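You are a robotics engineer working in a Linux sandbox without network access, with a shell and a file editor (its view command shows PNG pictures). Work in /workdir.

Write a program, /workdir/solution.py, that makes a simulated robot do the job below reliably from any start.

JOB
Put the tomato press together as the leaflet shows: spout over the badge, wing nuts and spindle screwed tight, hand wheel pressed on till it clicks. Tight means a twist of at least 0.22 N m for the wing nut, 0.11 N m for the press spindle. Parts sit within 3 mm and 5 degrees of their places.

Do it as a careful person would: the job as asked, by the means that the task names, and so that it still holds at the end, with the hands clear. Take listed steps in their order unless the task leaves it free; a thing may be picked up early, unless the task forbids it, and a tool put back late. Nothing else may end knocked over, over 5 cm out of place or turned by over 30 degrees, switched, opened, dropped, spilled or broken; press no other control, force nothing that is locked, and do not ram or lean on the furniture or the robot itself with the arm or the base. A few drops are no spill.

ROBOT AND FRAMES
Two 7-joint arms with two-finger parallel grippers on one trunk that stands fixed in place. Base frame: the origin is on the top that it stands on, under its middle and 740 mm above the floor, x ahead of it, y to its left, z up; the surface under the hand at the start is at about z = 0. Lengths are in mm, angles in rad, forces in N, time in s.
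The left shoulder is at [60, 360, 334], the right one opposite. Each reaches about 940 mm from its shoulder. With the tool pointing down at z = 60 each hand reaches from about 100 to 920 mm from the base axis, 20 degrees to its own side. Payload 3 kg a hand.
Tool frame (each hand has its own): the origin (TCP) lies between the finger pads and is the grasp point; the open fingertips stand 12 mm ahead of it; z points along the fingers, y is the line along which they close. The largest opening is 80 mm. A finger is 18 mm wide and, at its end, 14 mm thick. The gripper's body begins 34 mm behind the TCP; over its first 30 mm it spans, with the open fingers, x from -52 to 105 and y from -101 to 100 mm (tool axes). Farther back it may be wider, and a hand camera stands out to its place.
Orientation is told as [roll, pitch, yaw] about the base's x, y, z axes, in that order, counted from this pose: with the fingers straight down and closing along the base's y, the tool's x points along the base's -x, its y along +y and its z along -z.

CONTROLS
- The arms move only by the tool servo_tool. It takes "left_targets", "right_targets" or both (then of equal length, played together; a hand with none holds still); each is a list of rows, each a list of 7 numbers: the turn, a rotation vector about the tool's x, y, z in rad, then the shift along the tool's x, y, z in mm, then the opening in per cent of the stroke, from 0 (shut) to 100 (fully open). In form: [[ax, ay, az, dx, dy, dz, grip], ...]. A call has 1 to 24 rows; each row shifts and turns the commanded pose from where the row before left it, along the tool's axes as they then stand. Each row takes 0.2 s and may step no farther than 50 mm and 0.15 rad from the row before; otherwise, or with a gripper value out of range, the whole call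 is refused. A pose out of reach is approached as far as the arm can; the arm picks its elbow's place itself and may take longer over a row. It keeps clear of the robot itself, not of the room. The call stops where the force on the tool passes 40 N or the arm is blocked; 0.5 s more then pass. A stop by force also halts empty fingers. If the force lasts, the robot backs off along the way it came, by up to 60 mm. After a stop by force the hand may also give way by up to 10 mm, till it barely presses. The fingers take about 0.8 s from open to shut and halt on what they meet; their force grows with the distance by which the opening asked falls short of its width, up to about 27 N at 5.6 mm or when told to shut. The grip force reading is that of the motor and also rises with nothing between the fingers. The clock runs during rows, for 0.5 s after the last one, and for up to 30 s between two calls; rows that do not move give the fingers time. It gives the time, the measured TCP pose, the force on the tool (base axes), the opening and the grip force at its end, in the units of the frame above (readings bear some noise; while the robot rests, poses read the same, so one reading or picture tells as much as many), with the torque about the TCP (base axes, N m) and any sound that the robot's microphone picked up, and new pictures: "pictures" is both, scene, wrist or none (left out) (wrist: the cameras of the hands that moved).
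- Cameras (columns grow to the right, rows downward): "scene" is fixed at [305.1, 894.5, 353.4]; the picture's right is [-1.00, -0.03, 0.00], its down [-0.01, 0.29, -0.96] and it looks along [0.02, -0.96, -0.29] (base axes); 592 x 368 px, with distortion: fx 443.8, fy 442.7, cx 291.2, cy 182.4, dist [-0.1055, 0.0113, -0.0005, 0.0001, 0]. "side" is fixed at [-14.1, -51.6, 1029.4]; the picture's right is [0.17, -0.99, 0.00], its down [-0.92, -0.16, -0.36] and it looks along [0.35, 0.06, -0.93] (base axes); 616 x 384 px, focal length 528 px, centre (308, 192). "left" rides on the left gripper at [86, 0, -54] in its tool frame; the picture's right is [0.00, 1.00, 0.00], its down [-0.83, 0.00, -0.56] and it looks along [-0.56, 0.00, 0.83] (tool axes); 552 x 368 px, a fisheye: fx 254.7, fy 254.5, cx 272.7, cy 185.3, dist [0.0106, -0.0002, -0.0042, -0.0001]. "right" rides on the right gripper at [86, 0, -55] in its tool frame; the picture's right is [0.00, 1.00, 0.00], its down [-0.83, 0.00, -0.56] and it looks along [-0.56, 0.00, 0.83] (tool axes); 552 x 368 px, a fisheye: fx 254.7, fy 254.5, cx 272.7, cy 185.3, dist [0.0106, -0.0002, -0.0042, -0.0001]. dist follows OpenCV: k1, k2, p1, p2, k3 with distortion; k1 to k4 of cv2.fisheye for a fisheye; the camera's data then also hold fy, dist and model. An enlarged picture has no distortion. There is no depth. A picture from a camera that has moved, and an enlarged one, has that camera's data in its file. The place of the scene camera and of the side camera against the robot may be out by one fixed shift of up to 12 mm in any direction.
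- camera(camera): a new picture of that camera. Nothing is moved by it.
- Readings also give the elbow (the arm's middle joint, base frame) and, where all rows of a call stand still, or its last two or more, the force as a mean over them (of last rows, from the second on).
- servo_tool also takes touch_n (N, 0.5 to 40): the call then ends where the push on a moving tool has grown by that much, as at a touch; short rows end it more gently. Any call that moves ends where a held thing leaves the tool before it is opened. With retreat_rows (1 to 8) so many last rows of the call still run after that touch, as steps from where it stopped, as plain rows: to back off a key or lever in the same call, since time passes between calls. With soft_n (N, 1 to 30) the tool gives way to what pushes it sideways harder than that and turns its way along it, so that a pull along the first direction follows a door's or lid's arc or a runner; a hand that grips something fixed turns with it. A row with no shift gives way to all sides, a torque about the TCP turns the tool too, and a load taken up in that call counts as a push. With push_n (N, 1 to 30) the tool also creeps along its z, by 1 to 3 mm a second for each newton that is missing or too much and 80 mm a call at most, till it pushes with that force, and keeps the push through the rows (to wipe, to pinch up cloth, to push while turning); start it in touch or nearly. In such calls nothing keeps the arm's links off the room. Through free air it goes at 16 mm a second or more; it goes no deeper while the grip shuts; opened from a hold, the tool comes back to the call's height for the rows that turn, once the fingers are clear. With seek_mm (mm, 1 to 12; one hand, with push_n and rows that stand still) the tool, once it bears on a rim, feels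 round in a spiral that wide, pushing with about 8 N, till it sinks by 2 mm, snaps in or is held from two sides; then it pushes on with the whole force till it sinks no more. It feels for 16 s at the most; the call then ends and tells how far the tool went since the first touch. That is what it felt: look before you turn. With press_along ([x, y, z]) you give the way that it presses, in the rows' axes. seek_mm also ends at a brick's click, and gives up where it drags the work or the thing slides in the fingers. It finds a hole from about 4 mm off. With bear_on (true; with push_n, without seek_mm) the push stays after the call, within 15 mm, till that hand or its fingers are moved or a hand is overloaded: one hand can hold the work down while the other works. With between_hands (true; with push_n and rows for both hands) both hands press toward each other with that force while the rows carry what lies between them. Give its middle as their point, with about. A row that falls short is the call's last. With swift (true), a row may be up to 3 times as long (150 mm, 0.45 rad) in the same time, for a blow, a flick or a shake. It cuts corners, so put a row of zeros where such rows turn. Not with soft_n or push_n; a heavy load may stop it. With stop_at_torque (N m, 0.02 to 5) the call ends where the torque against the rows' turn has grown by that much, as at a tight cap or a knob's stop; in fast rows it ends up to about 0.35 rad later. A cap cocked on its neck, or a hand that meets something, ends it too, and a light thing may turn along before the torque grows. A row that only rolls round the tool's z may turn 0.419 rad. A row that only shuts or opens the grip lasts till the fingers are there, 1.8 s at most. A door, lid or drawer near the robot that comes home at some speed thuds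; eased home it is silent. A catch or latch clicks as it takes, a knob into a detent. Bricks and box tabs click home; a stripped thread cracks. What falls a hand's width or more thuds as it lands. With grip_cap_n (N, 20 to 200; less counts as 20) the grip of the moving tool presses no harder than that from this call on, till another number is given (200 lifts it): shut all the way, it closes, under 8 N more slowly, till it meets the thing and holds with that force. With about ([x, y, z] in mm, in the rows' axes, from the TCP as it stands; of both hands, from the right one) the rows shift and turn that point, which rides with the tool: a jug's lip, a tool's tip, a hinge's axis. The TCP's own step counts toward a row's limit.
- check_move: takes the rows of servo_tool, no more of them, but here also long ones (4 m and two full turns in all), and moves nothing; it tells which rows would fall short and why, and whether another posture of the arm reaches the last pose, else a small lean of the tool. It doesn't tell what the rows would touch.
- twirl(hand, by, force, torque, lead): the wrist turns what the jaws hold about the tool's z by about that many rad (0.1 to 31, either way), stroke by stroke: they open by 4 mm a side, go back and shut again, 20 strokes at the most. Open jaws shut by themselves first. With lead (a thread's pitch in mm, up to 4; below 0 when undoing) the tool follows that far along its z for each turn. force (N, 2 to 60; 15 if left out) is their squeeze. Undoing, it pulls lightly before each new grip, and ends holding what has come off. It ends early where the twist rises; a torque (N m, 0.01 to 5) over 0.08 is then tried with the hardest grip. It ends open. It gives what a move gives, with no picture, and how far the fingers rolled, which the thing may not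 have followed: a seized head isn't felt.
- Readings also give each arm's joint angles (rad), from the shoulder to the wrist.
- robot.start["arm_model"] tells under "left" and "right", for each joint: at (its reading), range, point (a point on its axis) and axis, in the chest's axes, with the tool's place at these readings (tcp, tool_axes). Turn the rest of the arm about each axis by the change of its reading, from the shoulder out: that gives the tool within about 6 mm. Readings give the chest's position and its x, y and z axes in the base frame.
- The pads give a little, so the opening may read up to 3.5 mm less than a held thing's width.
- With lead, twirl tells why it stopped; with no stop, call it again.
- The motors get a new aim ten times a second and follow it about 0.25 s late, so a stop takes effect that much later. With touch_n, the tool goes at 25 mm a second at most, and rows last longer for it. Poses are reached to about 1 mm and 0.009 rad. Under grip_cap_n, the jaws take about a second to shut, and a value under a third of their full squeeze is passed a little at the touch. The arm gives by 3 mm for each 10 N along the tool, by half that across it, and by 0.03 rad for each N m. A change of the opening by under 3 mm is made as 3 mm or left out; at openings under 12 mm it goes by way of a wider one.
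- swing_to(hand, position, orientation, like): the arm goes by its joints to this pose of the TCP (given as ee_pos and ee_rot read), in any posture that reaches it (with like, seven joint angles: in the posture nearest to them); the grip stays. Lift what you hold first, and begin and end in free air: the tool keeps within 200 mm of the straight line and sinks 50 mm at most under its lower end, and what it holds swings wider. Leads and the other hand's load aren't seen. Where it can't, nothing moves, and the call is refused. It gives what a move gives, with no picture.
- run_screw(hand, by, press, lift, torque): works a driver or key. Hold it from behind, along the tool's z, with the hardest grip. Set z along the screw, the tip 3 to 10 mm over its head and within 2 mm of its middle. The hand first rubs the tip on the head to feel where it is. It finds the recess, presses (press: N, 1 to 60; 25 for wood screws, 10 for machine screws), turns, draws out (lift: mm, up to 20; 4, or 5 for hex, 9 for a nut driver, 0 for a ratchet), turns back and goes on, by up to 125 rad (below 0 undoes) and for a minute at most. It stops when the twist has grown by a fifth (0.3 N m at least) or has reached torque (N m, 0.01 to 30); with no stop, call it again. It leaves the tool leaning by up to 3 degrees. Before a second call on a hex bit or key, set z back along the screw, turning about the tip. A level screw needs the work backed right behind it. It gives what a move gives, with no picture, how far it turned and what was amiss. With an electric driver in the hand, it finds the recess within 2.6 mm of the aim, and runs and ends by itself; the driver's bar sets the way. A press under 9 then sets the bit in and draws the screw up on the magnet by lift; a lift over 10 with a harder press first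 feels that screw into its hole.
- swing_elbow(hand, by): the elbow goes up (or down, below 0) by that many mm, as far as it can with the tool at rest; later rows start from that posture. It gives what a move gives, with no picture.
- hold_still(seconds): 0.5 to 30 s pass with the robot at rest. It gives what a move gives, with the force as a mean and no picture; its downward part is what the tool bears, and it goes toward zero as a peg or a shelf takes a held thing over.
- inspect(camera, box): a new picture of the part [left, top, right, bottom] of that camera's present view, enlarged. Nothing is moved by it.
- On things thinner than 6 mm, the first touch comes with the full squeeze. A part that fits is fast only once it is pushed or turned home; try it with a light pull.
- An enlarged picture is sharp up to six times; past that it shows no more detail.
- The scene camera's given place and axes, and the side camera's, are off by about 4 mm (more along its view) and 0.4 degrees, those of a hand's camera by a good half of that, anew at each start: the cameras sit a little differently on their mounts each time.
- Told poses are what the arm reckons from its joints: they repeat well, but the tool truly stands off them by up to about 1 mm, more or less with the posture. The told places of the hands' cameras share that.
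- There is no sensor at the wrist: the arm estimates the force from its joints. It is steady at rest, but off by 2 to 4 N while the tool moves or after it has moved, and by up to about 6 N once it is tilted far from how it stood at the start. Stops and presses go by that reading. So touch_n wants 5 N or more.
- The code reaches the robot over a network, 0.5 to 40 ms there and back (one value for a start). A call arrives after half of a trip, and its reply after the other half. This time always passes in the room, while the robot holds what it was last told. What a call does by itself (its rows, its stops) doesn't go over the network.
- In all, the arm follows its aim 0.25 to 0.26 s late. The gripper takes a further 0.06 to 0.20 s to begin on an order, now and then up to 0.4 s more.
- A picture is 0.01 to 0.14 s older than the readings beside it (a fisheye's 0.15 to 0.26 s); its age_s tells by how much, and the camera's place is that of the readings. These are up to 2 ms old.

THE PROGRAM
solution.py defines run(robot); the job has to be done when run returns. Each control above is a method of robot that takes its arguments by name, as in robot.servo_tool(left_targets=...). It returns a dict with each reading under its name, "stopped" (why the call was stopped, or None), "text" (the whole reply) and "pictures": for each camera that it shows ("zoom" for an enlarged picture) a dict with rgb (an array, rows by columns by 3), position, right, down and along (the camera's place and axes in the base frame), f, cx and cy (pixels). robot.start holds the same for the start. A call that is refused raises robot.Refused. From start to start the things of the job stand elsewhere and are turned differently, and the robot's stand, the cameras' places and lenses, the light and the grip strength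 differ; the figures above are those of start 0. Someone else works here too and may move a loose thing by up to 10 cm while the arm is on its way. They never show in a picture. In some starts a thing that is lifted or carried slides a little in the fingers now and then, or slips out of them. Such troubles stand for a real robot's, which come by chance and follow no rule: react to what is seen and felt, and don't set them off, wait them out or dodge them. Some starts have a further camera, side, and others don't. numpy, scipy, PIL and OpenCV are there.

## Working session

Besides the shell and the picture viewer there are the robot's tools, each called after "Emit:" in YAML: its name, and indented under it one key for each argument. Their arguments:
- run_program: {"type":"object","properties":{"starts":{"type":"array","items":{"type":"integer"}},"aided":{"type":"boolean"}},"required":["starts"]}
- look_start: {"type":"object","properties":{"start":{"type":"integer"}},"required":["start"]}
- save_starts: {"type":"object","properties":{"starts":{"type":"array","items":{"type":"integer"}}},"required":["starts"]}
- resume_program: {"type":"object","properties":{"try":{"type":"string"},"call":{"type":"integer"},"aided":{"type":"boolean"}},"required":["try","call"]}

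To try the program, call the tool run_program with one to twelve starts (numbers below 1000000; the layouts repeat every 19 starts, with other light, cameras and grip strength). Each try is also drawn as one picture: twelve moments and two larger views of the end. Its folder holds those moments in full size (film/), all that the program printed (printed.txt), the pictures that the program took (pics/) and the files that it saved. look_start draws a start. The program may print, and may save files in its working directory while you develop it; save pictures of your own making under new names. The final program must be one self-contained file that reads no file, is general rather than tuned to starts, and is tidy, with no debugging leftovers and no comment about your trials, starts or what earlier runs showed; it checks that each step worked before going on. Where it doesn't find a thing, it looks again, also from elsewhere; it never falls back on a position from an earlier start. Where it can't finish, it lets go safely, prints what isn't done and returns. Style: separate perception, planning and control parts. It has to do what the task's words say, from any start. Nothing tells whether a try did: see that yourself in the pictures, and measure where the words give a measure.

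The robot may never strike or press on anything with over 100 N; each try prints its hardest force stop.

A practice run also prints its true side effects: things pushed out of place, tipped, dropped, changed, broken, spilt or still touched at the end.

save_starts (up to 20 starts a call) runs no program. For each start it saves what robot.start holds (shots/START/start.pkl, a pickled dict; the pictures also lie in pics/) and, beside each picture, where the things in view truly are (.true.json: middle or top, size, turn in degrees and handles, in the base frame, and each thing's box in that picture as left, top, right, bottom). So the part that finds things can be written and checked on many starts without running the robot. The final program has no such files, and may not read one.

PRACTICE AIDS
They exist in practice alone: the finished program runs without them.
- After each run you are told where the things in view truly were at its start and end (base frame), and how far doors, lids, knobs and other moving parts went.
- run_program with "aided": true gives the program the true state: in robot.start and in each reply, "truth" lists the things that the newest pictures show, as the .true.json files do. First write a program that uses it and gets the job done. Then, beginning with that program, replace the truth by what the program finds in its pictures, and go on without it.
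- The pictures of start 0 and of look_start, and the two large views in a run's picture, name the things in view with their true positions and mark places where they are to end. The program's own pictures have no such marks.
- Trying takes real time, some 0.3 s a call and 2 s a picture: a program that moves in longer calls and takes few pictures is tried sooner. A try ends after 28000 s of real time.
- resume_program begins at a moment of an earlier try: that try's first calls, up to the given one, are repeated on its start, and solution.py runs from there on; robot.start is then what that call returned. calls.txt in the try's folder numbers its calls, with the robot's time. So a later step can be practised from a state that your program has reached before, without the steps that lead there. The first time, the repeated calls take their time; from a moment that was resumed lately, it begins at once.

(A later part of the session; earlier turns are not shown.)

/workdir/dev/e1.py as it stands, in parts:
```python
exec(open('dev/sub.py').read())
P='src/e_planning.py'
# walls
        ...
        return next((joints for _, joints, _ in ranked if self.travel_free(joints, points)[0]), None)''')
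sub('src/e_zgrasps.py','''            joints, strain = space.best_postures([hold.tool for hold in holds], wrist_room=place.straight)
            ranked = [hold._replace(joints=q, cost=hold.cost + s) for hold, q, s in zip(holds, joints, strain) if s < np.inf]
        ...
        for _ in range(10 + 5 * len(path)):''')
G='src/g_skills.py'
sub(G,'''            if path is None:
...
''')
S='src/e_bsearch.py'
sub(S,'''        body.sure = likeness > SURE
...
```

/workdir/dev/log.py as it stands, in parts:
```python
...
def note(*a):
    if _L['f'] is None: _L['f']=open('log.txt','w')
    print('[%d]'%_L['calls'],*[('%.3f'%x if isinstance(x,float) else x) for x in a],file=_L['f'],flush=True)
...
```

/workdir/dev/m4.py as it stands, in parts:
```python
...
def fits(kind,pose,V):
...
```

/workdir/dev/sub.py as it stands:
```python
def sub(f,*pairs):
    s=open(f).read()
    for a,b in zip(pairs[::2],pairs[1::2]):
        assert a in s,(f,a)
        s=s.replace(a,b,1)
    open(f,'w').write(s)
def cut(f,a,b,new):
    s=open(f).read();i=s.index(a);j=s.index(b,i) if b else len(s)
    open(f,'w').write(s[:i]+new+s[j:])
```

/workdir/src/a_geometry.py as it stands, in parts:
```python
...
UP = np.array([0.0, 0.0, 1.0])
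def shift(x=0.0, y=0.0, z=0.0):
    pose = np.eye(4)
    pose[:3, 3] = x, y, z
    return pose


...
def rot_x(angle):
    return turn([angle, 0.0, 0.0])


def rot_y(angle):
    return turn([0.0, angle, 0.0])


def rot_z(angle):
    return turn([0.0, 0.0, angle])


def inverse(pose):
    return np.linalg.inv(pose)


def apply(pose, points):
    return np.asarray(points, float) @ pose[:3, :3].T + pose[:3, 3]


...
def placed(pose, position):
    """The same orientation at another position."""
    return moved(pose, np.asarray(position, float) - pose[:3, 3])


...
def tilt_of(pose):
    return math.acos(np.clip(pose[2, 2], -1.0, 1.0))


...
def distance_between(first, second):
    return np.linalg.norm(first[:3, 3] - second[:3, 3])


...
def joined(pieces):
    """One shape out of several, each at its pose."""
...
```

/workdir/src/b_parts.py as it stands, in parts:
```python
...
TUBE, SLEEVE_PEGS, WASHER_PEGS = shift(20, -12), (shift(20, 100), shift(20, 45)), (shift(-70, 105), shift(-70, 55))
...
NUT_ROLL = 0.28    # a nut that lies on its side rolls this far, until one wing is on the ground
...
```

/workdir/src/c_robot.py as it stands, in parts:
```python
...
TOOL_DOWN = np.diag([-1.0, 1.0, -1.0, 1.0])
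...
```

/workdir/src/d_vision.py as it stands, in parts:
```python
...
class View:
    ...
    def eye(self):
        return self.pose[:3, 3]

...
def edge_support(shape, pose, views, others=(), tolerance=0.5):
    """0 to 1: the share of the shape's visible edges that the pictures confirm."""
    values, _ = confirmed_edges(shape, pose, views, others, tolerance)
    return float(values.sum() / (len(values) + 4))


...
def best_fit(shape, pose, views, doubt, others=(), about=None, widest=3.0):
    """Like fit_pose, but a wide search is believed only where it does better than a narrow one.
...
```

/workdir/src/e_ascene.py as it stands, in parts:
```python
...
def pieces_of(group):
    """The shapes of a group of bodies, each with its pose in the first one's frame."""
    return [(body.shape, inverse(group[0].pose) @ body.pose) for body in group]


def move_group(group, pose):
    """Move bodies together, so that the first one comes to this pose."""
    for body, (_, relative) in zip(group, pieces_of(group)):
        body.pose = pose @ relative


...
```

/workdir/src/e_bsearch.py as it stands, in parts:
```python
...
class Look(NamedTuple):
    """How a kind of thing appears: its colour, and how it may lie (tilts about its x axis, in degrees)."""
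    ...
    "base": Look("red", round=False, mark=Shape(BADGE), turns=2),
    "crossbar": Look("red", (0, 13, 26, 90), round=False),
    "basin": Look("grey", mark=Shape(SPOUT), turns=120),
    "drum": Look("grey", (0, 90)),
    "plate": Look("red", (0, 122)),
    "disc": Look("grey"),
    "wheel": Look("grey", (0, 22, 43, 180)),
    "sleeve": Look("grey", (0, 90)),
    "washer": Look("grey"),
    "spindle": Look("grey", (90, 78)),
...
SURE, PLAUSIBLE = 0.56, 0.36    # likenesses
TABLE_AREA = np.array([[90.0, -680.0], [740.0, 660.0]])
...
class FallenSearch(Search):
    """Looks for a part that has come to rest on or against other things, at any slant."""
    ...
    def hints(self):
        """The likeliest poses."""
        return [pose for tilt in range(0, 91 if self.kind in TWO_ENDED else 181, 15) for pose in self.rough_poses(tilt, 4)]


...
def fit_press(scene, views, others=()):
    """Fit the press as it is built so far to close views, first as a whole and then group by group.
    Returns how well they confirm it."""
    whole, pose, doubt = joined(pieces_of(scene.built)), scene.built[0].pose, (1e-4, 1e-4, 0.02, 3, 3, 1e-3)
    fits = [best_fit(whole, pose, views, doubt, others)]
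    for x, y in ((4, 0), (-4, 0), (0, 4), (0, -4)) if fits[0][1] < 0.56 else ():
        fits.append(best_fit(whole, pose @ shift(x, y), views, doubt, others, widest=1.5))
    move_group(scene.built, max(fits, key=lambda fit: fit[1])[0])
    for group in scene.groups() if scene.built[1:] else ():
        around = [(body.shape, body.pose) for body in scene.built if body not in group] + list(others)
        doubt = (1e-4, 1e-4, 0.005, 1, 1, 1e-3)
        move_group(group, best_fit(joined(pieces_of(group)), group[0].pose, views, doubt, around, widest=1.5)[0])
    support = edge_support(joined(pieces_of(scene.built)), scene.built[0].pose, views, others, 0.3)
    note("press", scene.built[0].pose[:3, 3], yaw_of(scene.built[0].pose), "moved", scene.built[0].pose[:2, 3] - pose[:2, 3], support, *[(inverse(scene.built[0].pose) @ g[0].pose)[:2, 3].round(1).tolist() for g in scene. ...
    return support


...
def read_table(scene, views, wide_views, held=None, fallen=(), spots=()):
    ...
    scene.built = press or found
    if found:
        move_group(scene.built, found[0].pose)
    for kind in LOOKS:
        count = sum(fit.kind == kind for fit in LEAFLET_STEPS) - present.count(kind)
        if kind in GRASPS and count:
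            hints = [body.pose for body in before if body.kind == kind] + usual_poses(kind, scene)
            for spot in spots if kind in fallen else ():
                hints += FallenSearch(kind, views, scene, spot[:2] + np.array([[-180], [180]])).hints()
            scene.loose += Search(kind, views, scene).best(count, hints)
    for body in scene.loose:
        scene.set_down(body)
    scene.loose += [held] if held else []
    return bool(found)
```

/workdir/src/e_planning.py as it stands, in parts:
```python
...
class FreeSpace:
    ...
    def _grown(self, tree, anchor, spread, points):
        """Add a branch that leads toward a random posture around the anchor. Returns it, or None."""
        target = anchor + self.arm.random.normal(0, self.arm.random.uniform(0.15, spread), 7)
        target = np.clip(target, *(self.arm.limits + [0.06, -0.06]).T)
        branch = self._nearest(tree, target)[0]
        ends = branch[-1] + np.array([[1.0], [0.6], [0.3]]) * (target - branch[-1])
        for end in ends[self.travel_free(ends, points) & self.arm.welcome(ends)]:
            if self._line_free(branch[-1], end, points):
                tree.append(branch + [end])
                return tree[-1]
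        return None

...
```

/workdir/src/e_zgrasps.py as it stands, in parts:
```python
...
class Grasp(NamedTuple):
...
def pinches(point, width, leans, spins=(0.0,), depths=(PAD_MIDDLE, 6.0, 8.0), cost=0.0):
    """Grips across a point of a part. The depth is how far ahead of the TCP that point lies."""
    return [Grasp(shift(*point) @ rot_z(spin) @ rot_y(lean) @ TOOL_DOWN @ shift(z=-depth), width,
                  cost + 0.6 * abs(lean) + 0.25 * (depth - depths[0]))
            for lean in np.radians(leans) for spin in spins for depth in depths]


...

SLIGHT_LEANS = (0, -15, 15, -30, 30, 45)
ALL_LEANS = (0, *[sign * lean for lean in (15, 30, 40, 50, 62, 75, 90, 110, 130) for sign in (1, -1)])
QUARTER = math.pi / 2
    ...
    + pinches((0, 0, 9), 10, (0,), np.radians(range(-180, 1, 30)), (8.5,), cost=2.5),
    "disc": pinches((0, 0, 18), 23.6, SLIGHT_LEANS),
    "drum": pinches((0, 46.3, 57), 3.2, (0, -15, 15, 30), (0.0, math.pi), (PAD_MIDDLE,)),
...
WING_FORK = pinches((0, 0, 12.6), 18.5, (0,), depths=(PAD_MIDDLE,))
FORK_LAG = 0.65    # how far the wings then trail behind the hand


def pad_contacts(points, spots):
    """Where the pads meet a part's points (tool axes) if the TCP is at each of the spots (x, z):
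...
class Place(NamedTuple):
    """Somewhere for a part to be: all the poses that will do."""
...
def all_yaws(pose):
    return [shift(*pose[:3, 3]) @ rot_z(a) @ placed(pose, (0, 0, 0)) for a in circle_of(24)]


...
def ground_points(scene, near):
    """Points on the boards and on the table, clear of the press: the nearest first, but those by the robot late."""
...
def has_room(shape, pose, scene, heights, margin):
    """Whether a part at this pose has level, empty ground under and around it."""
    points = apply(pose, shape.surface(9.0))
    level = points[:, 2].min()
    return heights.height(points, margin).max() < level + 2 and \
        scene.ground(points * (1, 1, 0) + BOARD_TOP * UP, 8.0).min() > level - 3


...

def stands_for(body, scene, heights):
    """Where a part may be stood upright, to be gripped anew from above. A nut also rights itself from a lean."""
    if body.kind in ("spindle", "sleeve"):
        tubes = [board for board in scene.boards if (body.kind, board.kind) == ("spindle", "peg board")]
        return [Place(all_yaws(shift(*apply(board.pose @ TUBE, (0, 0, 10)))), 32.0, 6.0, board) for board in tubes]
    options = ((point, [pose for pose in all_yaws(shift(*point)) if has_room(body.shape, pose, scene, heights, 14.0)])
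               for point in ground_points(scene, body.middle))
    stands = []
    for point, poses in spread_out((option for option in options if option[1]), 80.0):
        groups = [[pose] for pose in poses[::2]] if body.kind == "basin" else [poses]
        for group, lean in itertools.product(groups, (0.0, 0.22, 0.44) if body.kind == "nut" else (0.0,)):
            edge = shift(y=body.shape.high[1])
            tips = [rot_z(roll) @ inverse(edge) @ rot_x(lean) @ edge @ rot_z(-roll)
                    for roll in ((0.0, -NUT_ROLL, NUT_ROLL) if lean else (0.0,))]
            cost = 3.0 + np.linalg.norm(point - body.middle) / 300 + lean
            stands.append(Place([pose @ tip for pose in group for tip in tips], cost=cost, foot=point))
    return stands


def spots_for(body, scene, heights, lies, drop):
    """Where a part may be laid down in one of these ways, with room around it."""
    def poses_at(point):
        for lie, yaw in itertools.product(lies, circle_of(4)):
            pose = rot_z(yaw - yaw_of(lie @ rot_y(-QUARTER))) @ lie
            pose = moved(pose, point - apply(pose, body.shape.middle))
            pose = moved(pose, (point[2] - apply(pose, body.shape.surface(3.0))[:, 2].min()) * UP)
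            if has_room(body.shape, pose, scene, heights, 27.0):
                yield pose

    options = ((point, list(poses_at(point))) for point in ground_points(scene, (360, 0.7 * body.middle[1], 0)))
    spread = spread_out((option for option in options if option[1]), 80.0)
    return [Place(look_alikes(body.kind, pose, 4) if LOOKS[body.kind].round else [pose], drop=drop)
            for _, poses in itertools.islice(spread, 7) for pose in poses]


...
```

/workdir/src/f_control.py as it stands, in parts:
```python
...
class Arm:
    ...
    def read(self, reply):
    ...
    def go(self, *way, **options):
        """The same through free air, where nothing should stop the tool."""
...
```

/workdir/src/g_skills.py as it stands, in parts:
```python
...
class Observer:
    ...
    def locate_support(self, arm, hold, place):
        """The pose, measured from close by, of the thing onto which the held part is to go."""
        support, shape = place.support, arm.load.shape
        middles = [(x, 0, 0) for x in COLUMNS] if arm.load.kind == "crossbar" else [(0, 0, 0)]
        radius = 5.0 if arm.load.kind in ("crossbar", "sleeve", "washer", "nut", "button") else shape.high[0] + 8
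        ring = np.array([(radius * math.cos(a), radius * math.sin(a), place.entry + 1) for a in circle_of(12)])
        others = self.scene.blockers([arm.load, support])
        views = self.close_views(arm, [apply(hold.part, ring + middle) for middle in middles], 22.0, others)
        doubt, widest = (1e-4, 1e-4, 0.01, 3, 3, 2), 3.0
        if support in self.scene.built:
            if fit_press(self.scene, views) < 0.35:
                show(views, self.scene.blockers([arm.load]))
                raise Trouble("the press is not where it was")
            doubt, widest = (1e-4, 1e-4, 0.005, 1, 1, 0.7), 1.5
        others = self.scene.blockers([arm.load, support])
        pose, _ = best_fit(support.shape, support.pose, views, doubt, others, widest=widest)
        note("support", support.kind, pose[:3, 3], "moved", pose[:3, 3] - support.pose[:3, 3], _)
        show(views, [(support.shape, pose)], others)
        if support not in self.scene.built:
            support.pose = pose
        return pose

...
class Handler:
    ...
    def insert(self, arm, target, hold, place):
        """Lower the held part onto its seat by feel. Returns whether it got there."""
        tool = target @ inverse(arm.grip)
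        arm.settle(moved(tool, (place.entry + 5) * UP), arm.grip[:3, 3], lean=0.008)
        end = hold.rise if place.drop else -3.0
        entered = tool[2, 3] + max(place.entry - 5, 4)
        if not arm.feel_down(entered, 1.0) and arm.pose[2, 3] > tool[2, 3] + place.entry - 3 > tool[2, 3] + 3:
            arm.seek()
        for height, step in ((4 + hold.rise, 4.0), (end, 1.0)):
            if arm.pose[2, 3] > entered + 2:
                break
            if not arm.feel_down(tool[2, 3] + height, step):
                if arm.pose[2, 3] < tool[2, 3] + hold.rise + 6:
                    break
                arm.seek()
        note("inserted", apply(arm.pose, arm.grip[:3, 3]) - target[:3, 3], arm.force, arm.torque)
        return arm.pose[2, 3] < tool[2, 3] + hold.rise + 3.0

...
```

View /tmp/m.png

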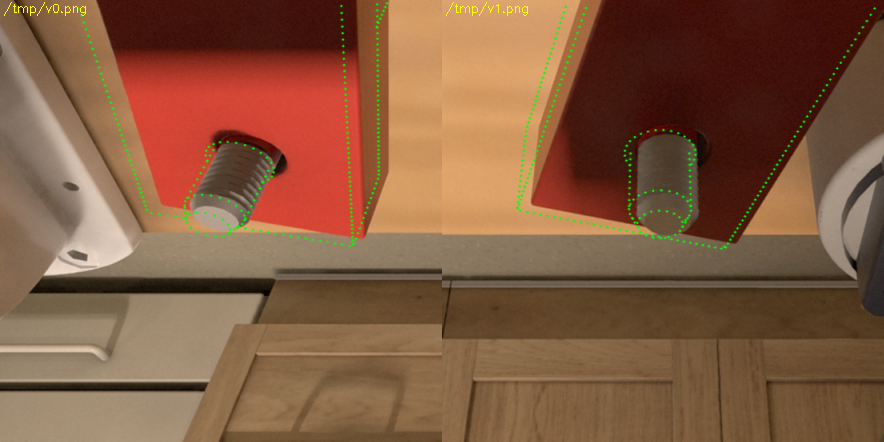

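```bash
cd /workdir; cat runs/04[23]_*/log.txt | grep "\] press " | sed 's/.*moved \[[^]]*\] //' | awk '{b=int($1*20)/20; h[b]++} END{for(k in h) print k,h[k]}' | sort -n | tr '\n' ';'; cat > dev/e2.py <<'E'
exec(open('dev/sub.py').read())
S='src/e_bsearch.py'
cut(S,'    for x, y in ((4, 0), (-4, 0)','    for group in scene.groups()','''    for x, y in ((0, 0), (4, 0), (-4, 0), (0, 4), (0, -4)) if fits[0][1] < SURE else ():
        fits.append(best_fit(whole, pose @ shift(x, y), views, (*doubt[:5], 1.5), others, widest=1.5))
    found, support = max(fits, key=lambda fit: fit[1] - 0.015 * distance_between(fit[0], pose))
    if support < 0.4 + 0.015 * distance_between(found, pose):
        note("press NOT CONFIRMED", (found - pose)[:3, 3], support)
        return False
    move_group(scene.built, placed(found, [*found[:2, 3], pose[2, 3]]))
''')
sub(S,'''    support = edge_support(joined(pieces_of(scene.built)), scene.built[0].pose, views, others, 0.3)
''','','''scene.groups()[1:]])
    return support''','''scene.groups()[1:]])
    return True''','Returns how well they confirm it.','Returns whether they confirm it.',
'"crossbar": Look("red", (0, 13, 26, 90), round=False)','"crossbar": Look("red", (0, 13, 26, 90, 180), round=False)',
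'"basin": Look("grey", mark','"basin": Look("grey", (0, 180), mark',
'"disc": Look("grey")','"disc": Look("grey", (0, 180, 90))','(0, 22, 43, 180)','(0, 22, 43, 90, 180)',
'"washer": Look("grey")','"washer": Look("grey", (0, 90))',
'''                hints += FallenSearch(kind, views, scene, spot[:2] + np.array([[-180], [180]])).hints()''',
'''                area = np.clip(spot[:2] + np.array([[-180], [180]]), *TABLE_AREA)
                hints += FallenSearch(kind, views, scene, area).hints()''')
G='src/g_skills.py'
sub(G,'if fit_press(self.scene, views) < 0.35:','if not fit_press(self.scene, views):',
'(place.entry + 5) * UP), arm.grip','(max(place.entry, hold.rise) + 5) * UP), arm.grip')
P='src/e_planning.py'
sub(P,'''        target = np.clip(target, *(self.arm.limits + [0.06, -0.06]).T)
''','''        target = np.clip(target, *(self.arm.limits + [0.06, -0.06]).T)
        target[[0, 2]] = np.clip(target[[0, 2]], -2.0, 2.0)
''')
Z='src/e_zgrasps.py'
sub(Z,'''SLIGHT_LEANS =''','''def chord_pinches(radius, height, width, leans, cost):
    """Grips with the edges of the pads, across a chord of something round that is wider than the fingers open."""
    chord = shift(math.sqrt(radius ** 2 - width ** 2 / 4), 0, height)
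    return [Grasp(chord @ rot_y(lean) @ TOOL_DOWN @ shift(8.5, 0, -8.0) @ rot_z(spin), width, cost)
            for lean in np.radians(leans) for spin in (0, math.pi)]


SLIGHT_LEANS =''','''    "disc": pinches((0, 0, 18), 23.6, SLIGHT_LEANS),''','''    "disc": pinches((0, 0, 18), 23.6, SLIGHT_LEANS) + chord_pinches(43.5, 6.0, 74, (150,), 6.0),''',
'''FORK_LAG = 0.65    # how far the wings then trail behind the hand
''','''FORK_LAG = 0.65    # how far the wings then trail behind the hand
# How far a part may lean on the edge of its underside, and still fall back upright when it is let go.
SAFE_LEANS = {"basin": (0.8, 1.15), "disc": (1.2,), "drum": (0.5,), "plate": (0.7,), "crossbar": (0.6,), "nut": (0.22, 0.44)}
''')
cut(Z,'def stands_for(','def spots_for(','''def leaning_poses(body, lean):
    """The ways in which a part can lean on the edge of its underside, in the frame in which it then comes to stand."""
    edge = shift(y=-body.shape.solids[0].high[1] if body.kind == "basin" else body.shape.low[1])
    tip = edge @ rot_x(lean) @ inverse(edge)
    if body.kind == "nut":
        return [rot_z(roll) @ tip @ rot_z(-roll) for roll in (0.0, -NUT_ROLL, NUT_ROLL)]
    spins = {"basin": (math.pi,), "crossbar": (0.0,), "drum": (QUARTER, -QUARTER, 0.0)}.get(body.kind, (QUARTER, -QUARTER))
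    return [rot_z(-spin) @ tip @ rot_z(spin) for spin in spins]


def stands_for(body, scene, heights):
    """Where a part may be stood upright, to be gripped anew from above, or set down so that it rights itself."""
    if body.kind in ("spindle", "sleeve"):
        tubes = [board for board in scene.boards if (body.kind, board.kind) == ("spindle", "peg board")]
        return [Place(all_yaws(shift(*apply(board.pose @ TUBE, (0, 0, 10)))), 32.0, 6.0, board) for board in tubes]
    options = ((point, [pose for pose in all_yaws(shift(*point)) if has_room(body.shape, pose, scene, heights, 14.0)])
               for point in ground_points(scene, body.middle))
    stands, leans = [], SAFE_LEANS.get(body.kind, ()) if tilt_of(body.pose) > 0.3 or body.kind == "nut" else ()
    for point, poses in spread_out((option for option in options if option[1]), 80.0):
        groups = [[pose] for pose in poses[::2]] if body.kind == "basin" else [poses]
        for group, lean in itertools.product(groups, (0.0, *leans)):
            tips = leaning_poses(body, lean) if lean else [np.eye(4)]
            cost = 3.0 + np.linalg.norm(point - body.middle) / 300 + lean
            stands.append(Place([pose @ tip for pose in group for tip in tips], cost=cost, foot=point))
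    return stands


''')
sub(Z,'''    edge = shift(y=-body.shape.solids[0].high[1] if body.kind == "basin" else body.shape.low[1])
''','''    edge = shift(y=-body.shape.high[1])
''')
E
python3 dev/e2.py; grep -n "def upright" -A12 src/a_geometry.py; grep -n "def distance_between" -A3 src/a_geometry.py; cat dev/r1.py dev/mk.py; ls runs/043_start99/state*
```

```text
0.35 5;0.4 7;0.45 14;0.5 24;0.55 38;0.6 70;0.65 123;0.7 140;0.75 104;0.8 12;88:def upright(pose, height=0.0, direction=UP):
89-    """The pose with its z axis turned into a direction, about the point at this height on that axis."""
90-    turned = turn_between(pose[:3, 2], direction) @ pose
91-    return moved(turned, apply(pose - turned, (0, 0, height)))
92-
93-
94-def wrap(angle, period=2 * math.pi):
95-    return (angle + period / 2) % period - period / 2
96-
97-
98-def angle_between(first, second):
99-    """The turn from one pose to another."""
100-    return np.linalg.norm(rotation_vector(inverse(first) @ second))
103:def distance_between(first, second):
104-    return np.linalg.norm(first[:3, 3] - second[:3, 3])
105-
106-
def run(robot):
    robot=Counted(robot,STATE['calls']).fill();A=Assembler(robot);load_state(A.rig,STATE);A.astray=STATE['extra']
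    for b in A.scene.built: b.snug=b.kind=='nut'
    tell(robot,['nut','spindle','wheel','washer'])
    A.assemble();A.retire();tell(robot)
"""mk.py state.pkl extra.py: solution.py that resumes from a saved state"""
import sys,glob,base64,pickle
src=''.join(open(f).read() for f in sorted(glob.glob('src/*.py'))+['dev/log.py'])
raw=open(sys.argv[1],'rb').read()
src+='\nimport base64\nSTATE=_pk.loads(base64.b64decode(%r))\n'%base64.b64encode(raw).decode()
src+='''def resumed(robot):
    robot=Counted(robot,STATE['calls']).fill();sc=Scene();rig=Rig(robot,sc);load_state(rig,STATE);ob=Observer(rig)
    return robot,sc,rig,ob,Handler(rig,ob)
'''
open('solution.py','w').write(src+''.join(open(f).read() for f in sys.argv[2:]))
compile(open('solution.py').read(),'s','exec');print('call',pickle.loads(raw)['calls'])
runs/043_start99/state_0056_basin.pkl
runs/043_start99/state_0110_disc.pkl
runs/043_start99/state_0291_surveyed.pkl
runs/043_start99/state_0332_surveyed.pkl
runs/043_start99/state_0377_surveyed.pkl
runs/043_start99/state_0422_surveyed.pkl
```

```bash
cd /workdir && wc -l src/*.py && ls dev
```

```text
   256 src/a_geometry.py
   135 src/b_parts.py
   165 src/c_robot.py
   276 src/d_vision.py
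   162 src/e_ascene.py
   415 src/e_bsearch.py
   267 src/e_planning.py
   443 src/e_zgrasps.py
   221 src/f_control.py
   466 src/g_skills.py
   283 src/h_task.py
  3089 total
aid.py
bias.py
c1.py
c2.py
c3.py
c4.py
c5.py
dry.py
e1.py
e2.py
f1.py
fake.py
found21.pkl
found23.pkl
found25.pkl
found26.pkl
found28.pkl
found30.pkl
found32.pkl
found33.pkl
found35.pkl
found36.pkl
g1.py
g2.py
l.sh
lib0.py
log.py
m1.py
m2.py
m3.py
m4.py
m5.py
mk.py
off.py
p1.py
p10.py
p11.py
p12.py
p13.py
p2.py
p3.py
p4.py
p5.py
p6.py
p7.py
p8.py
p9.py
par.sh
poses.pkl
q1.py
q2.py
q3.py
q4.py
q5.py
q6.py
q7.py
q8.py
r1.py
s1.py
s2.py
s3.py
slips.py
st.py
sub.py
sv.py
t.sh
truth.py
util.py
v1.py
v10.py
v11.py
v12.py
v9.py
vis.py
x1.py
x2.py
x3.py
x4.py
x5.py
x_probe.py
y1.py
y2.py
y3.py
y4.py
y5.py
z1.py
z2.py
z3.py
z4.py
z5.py
```

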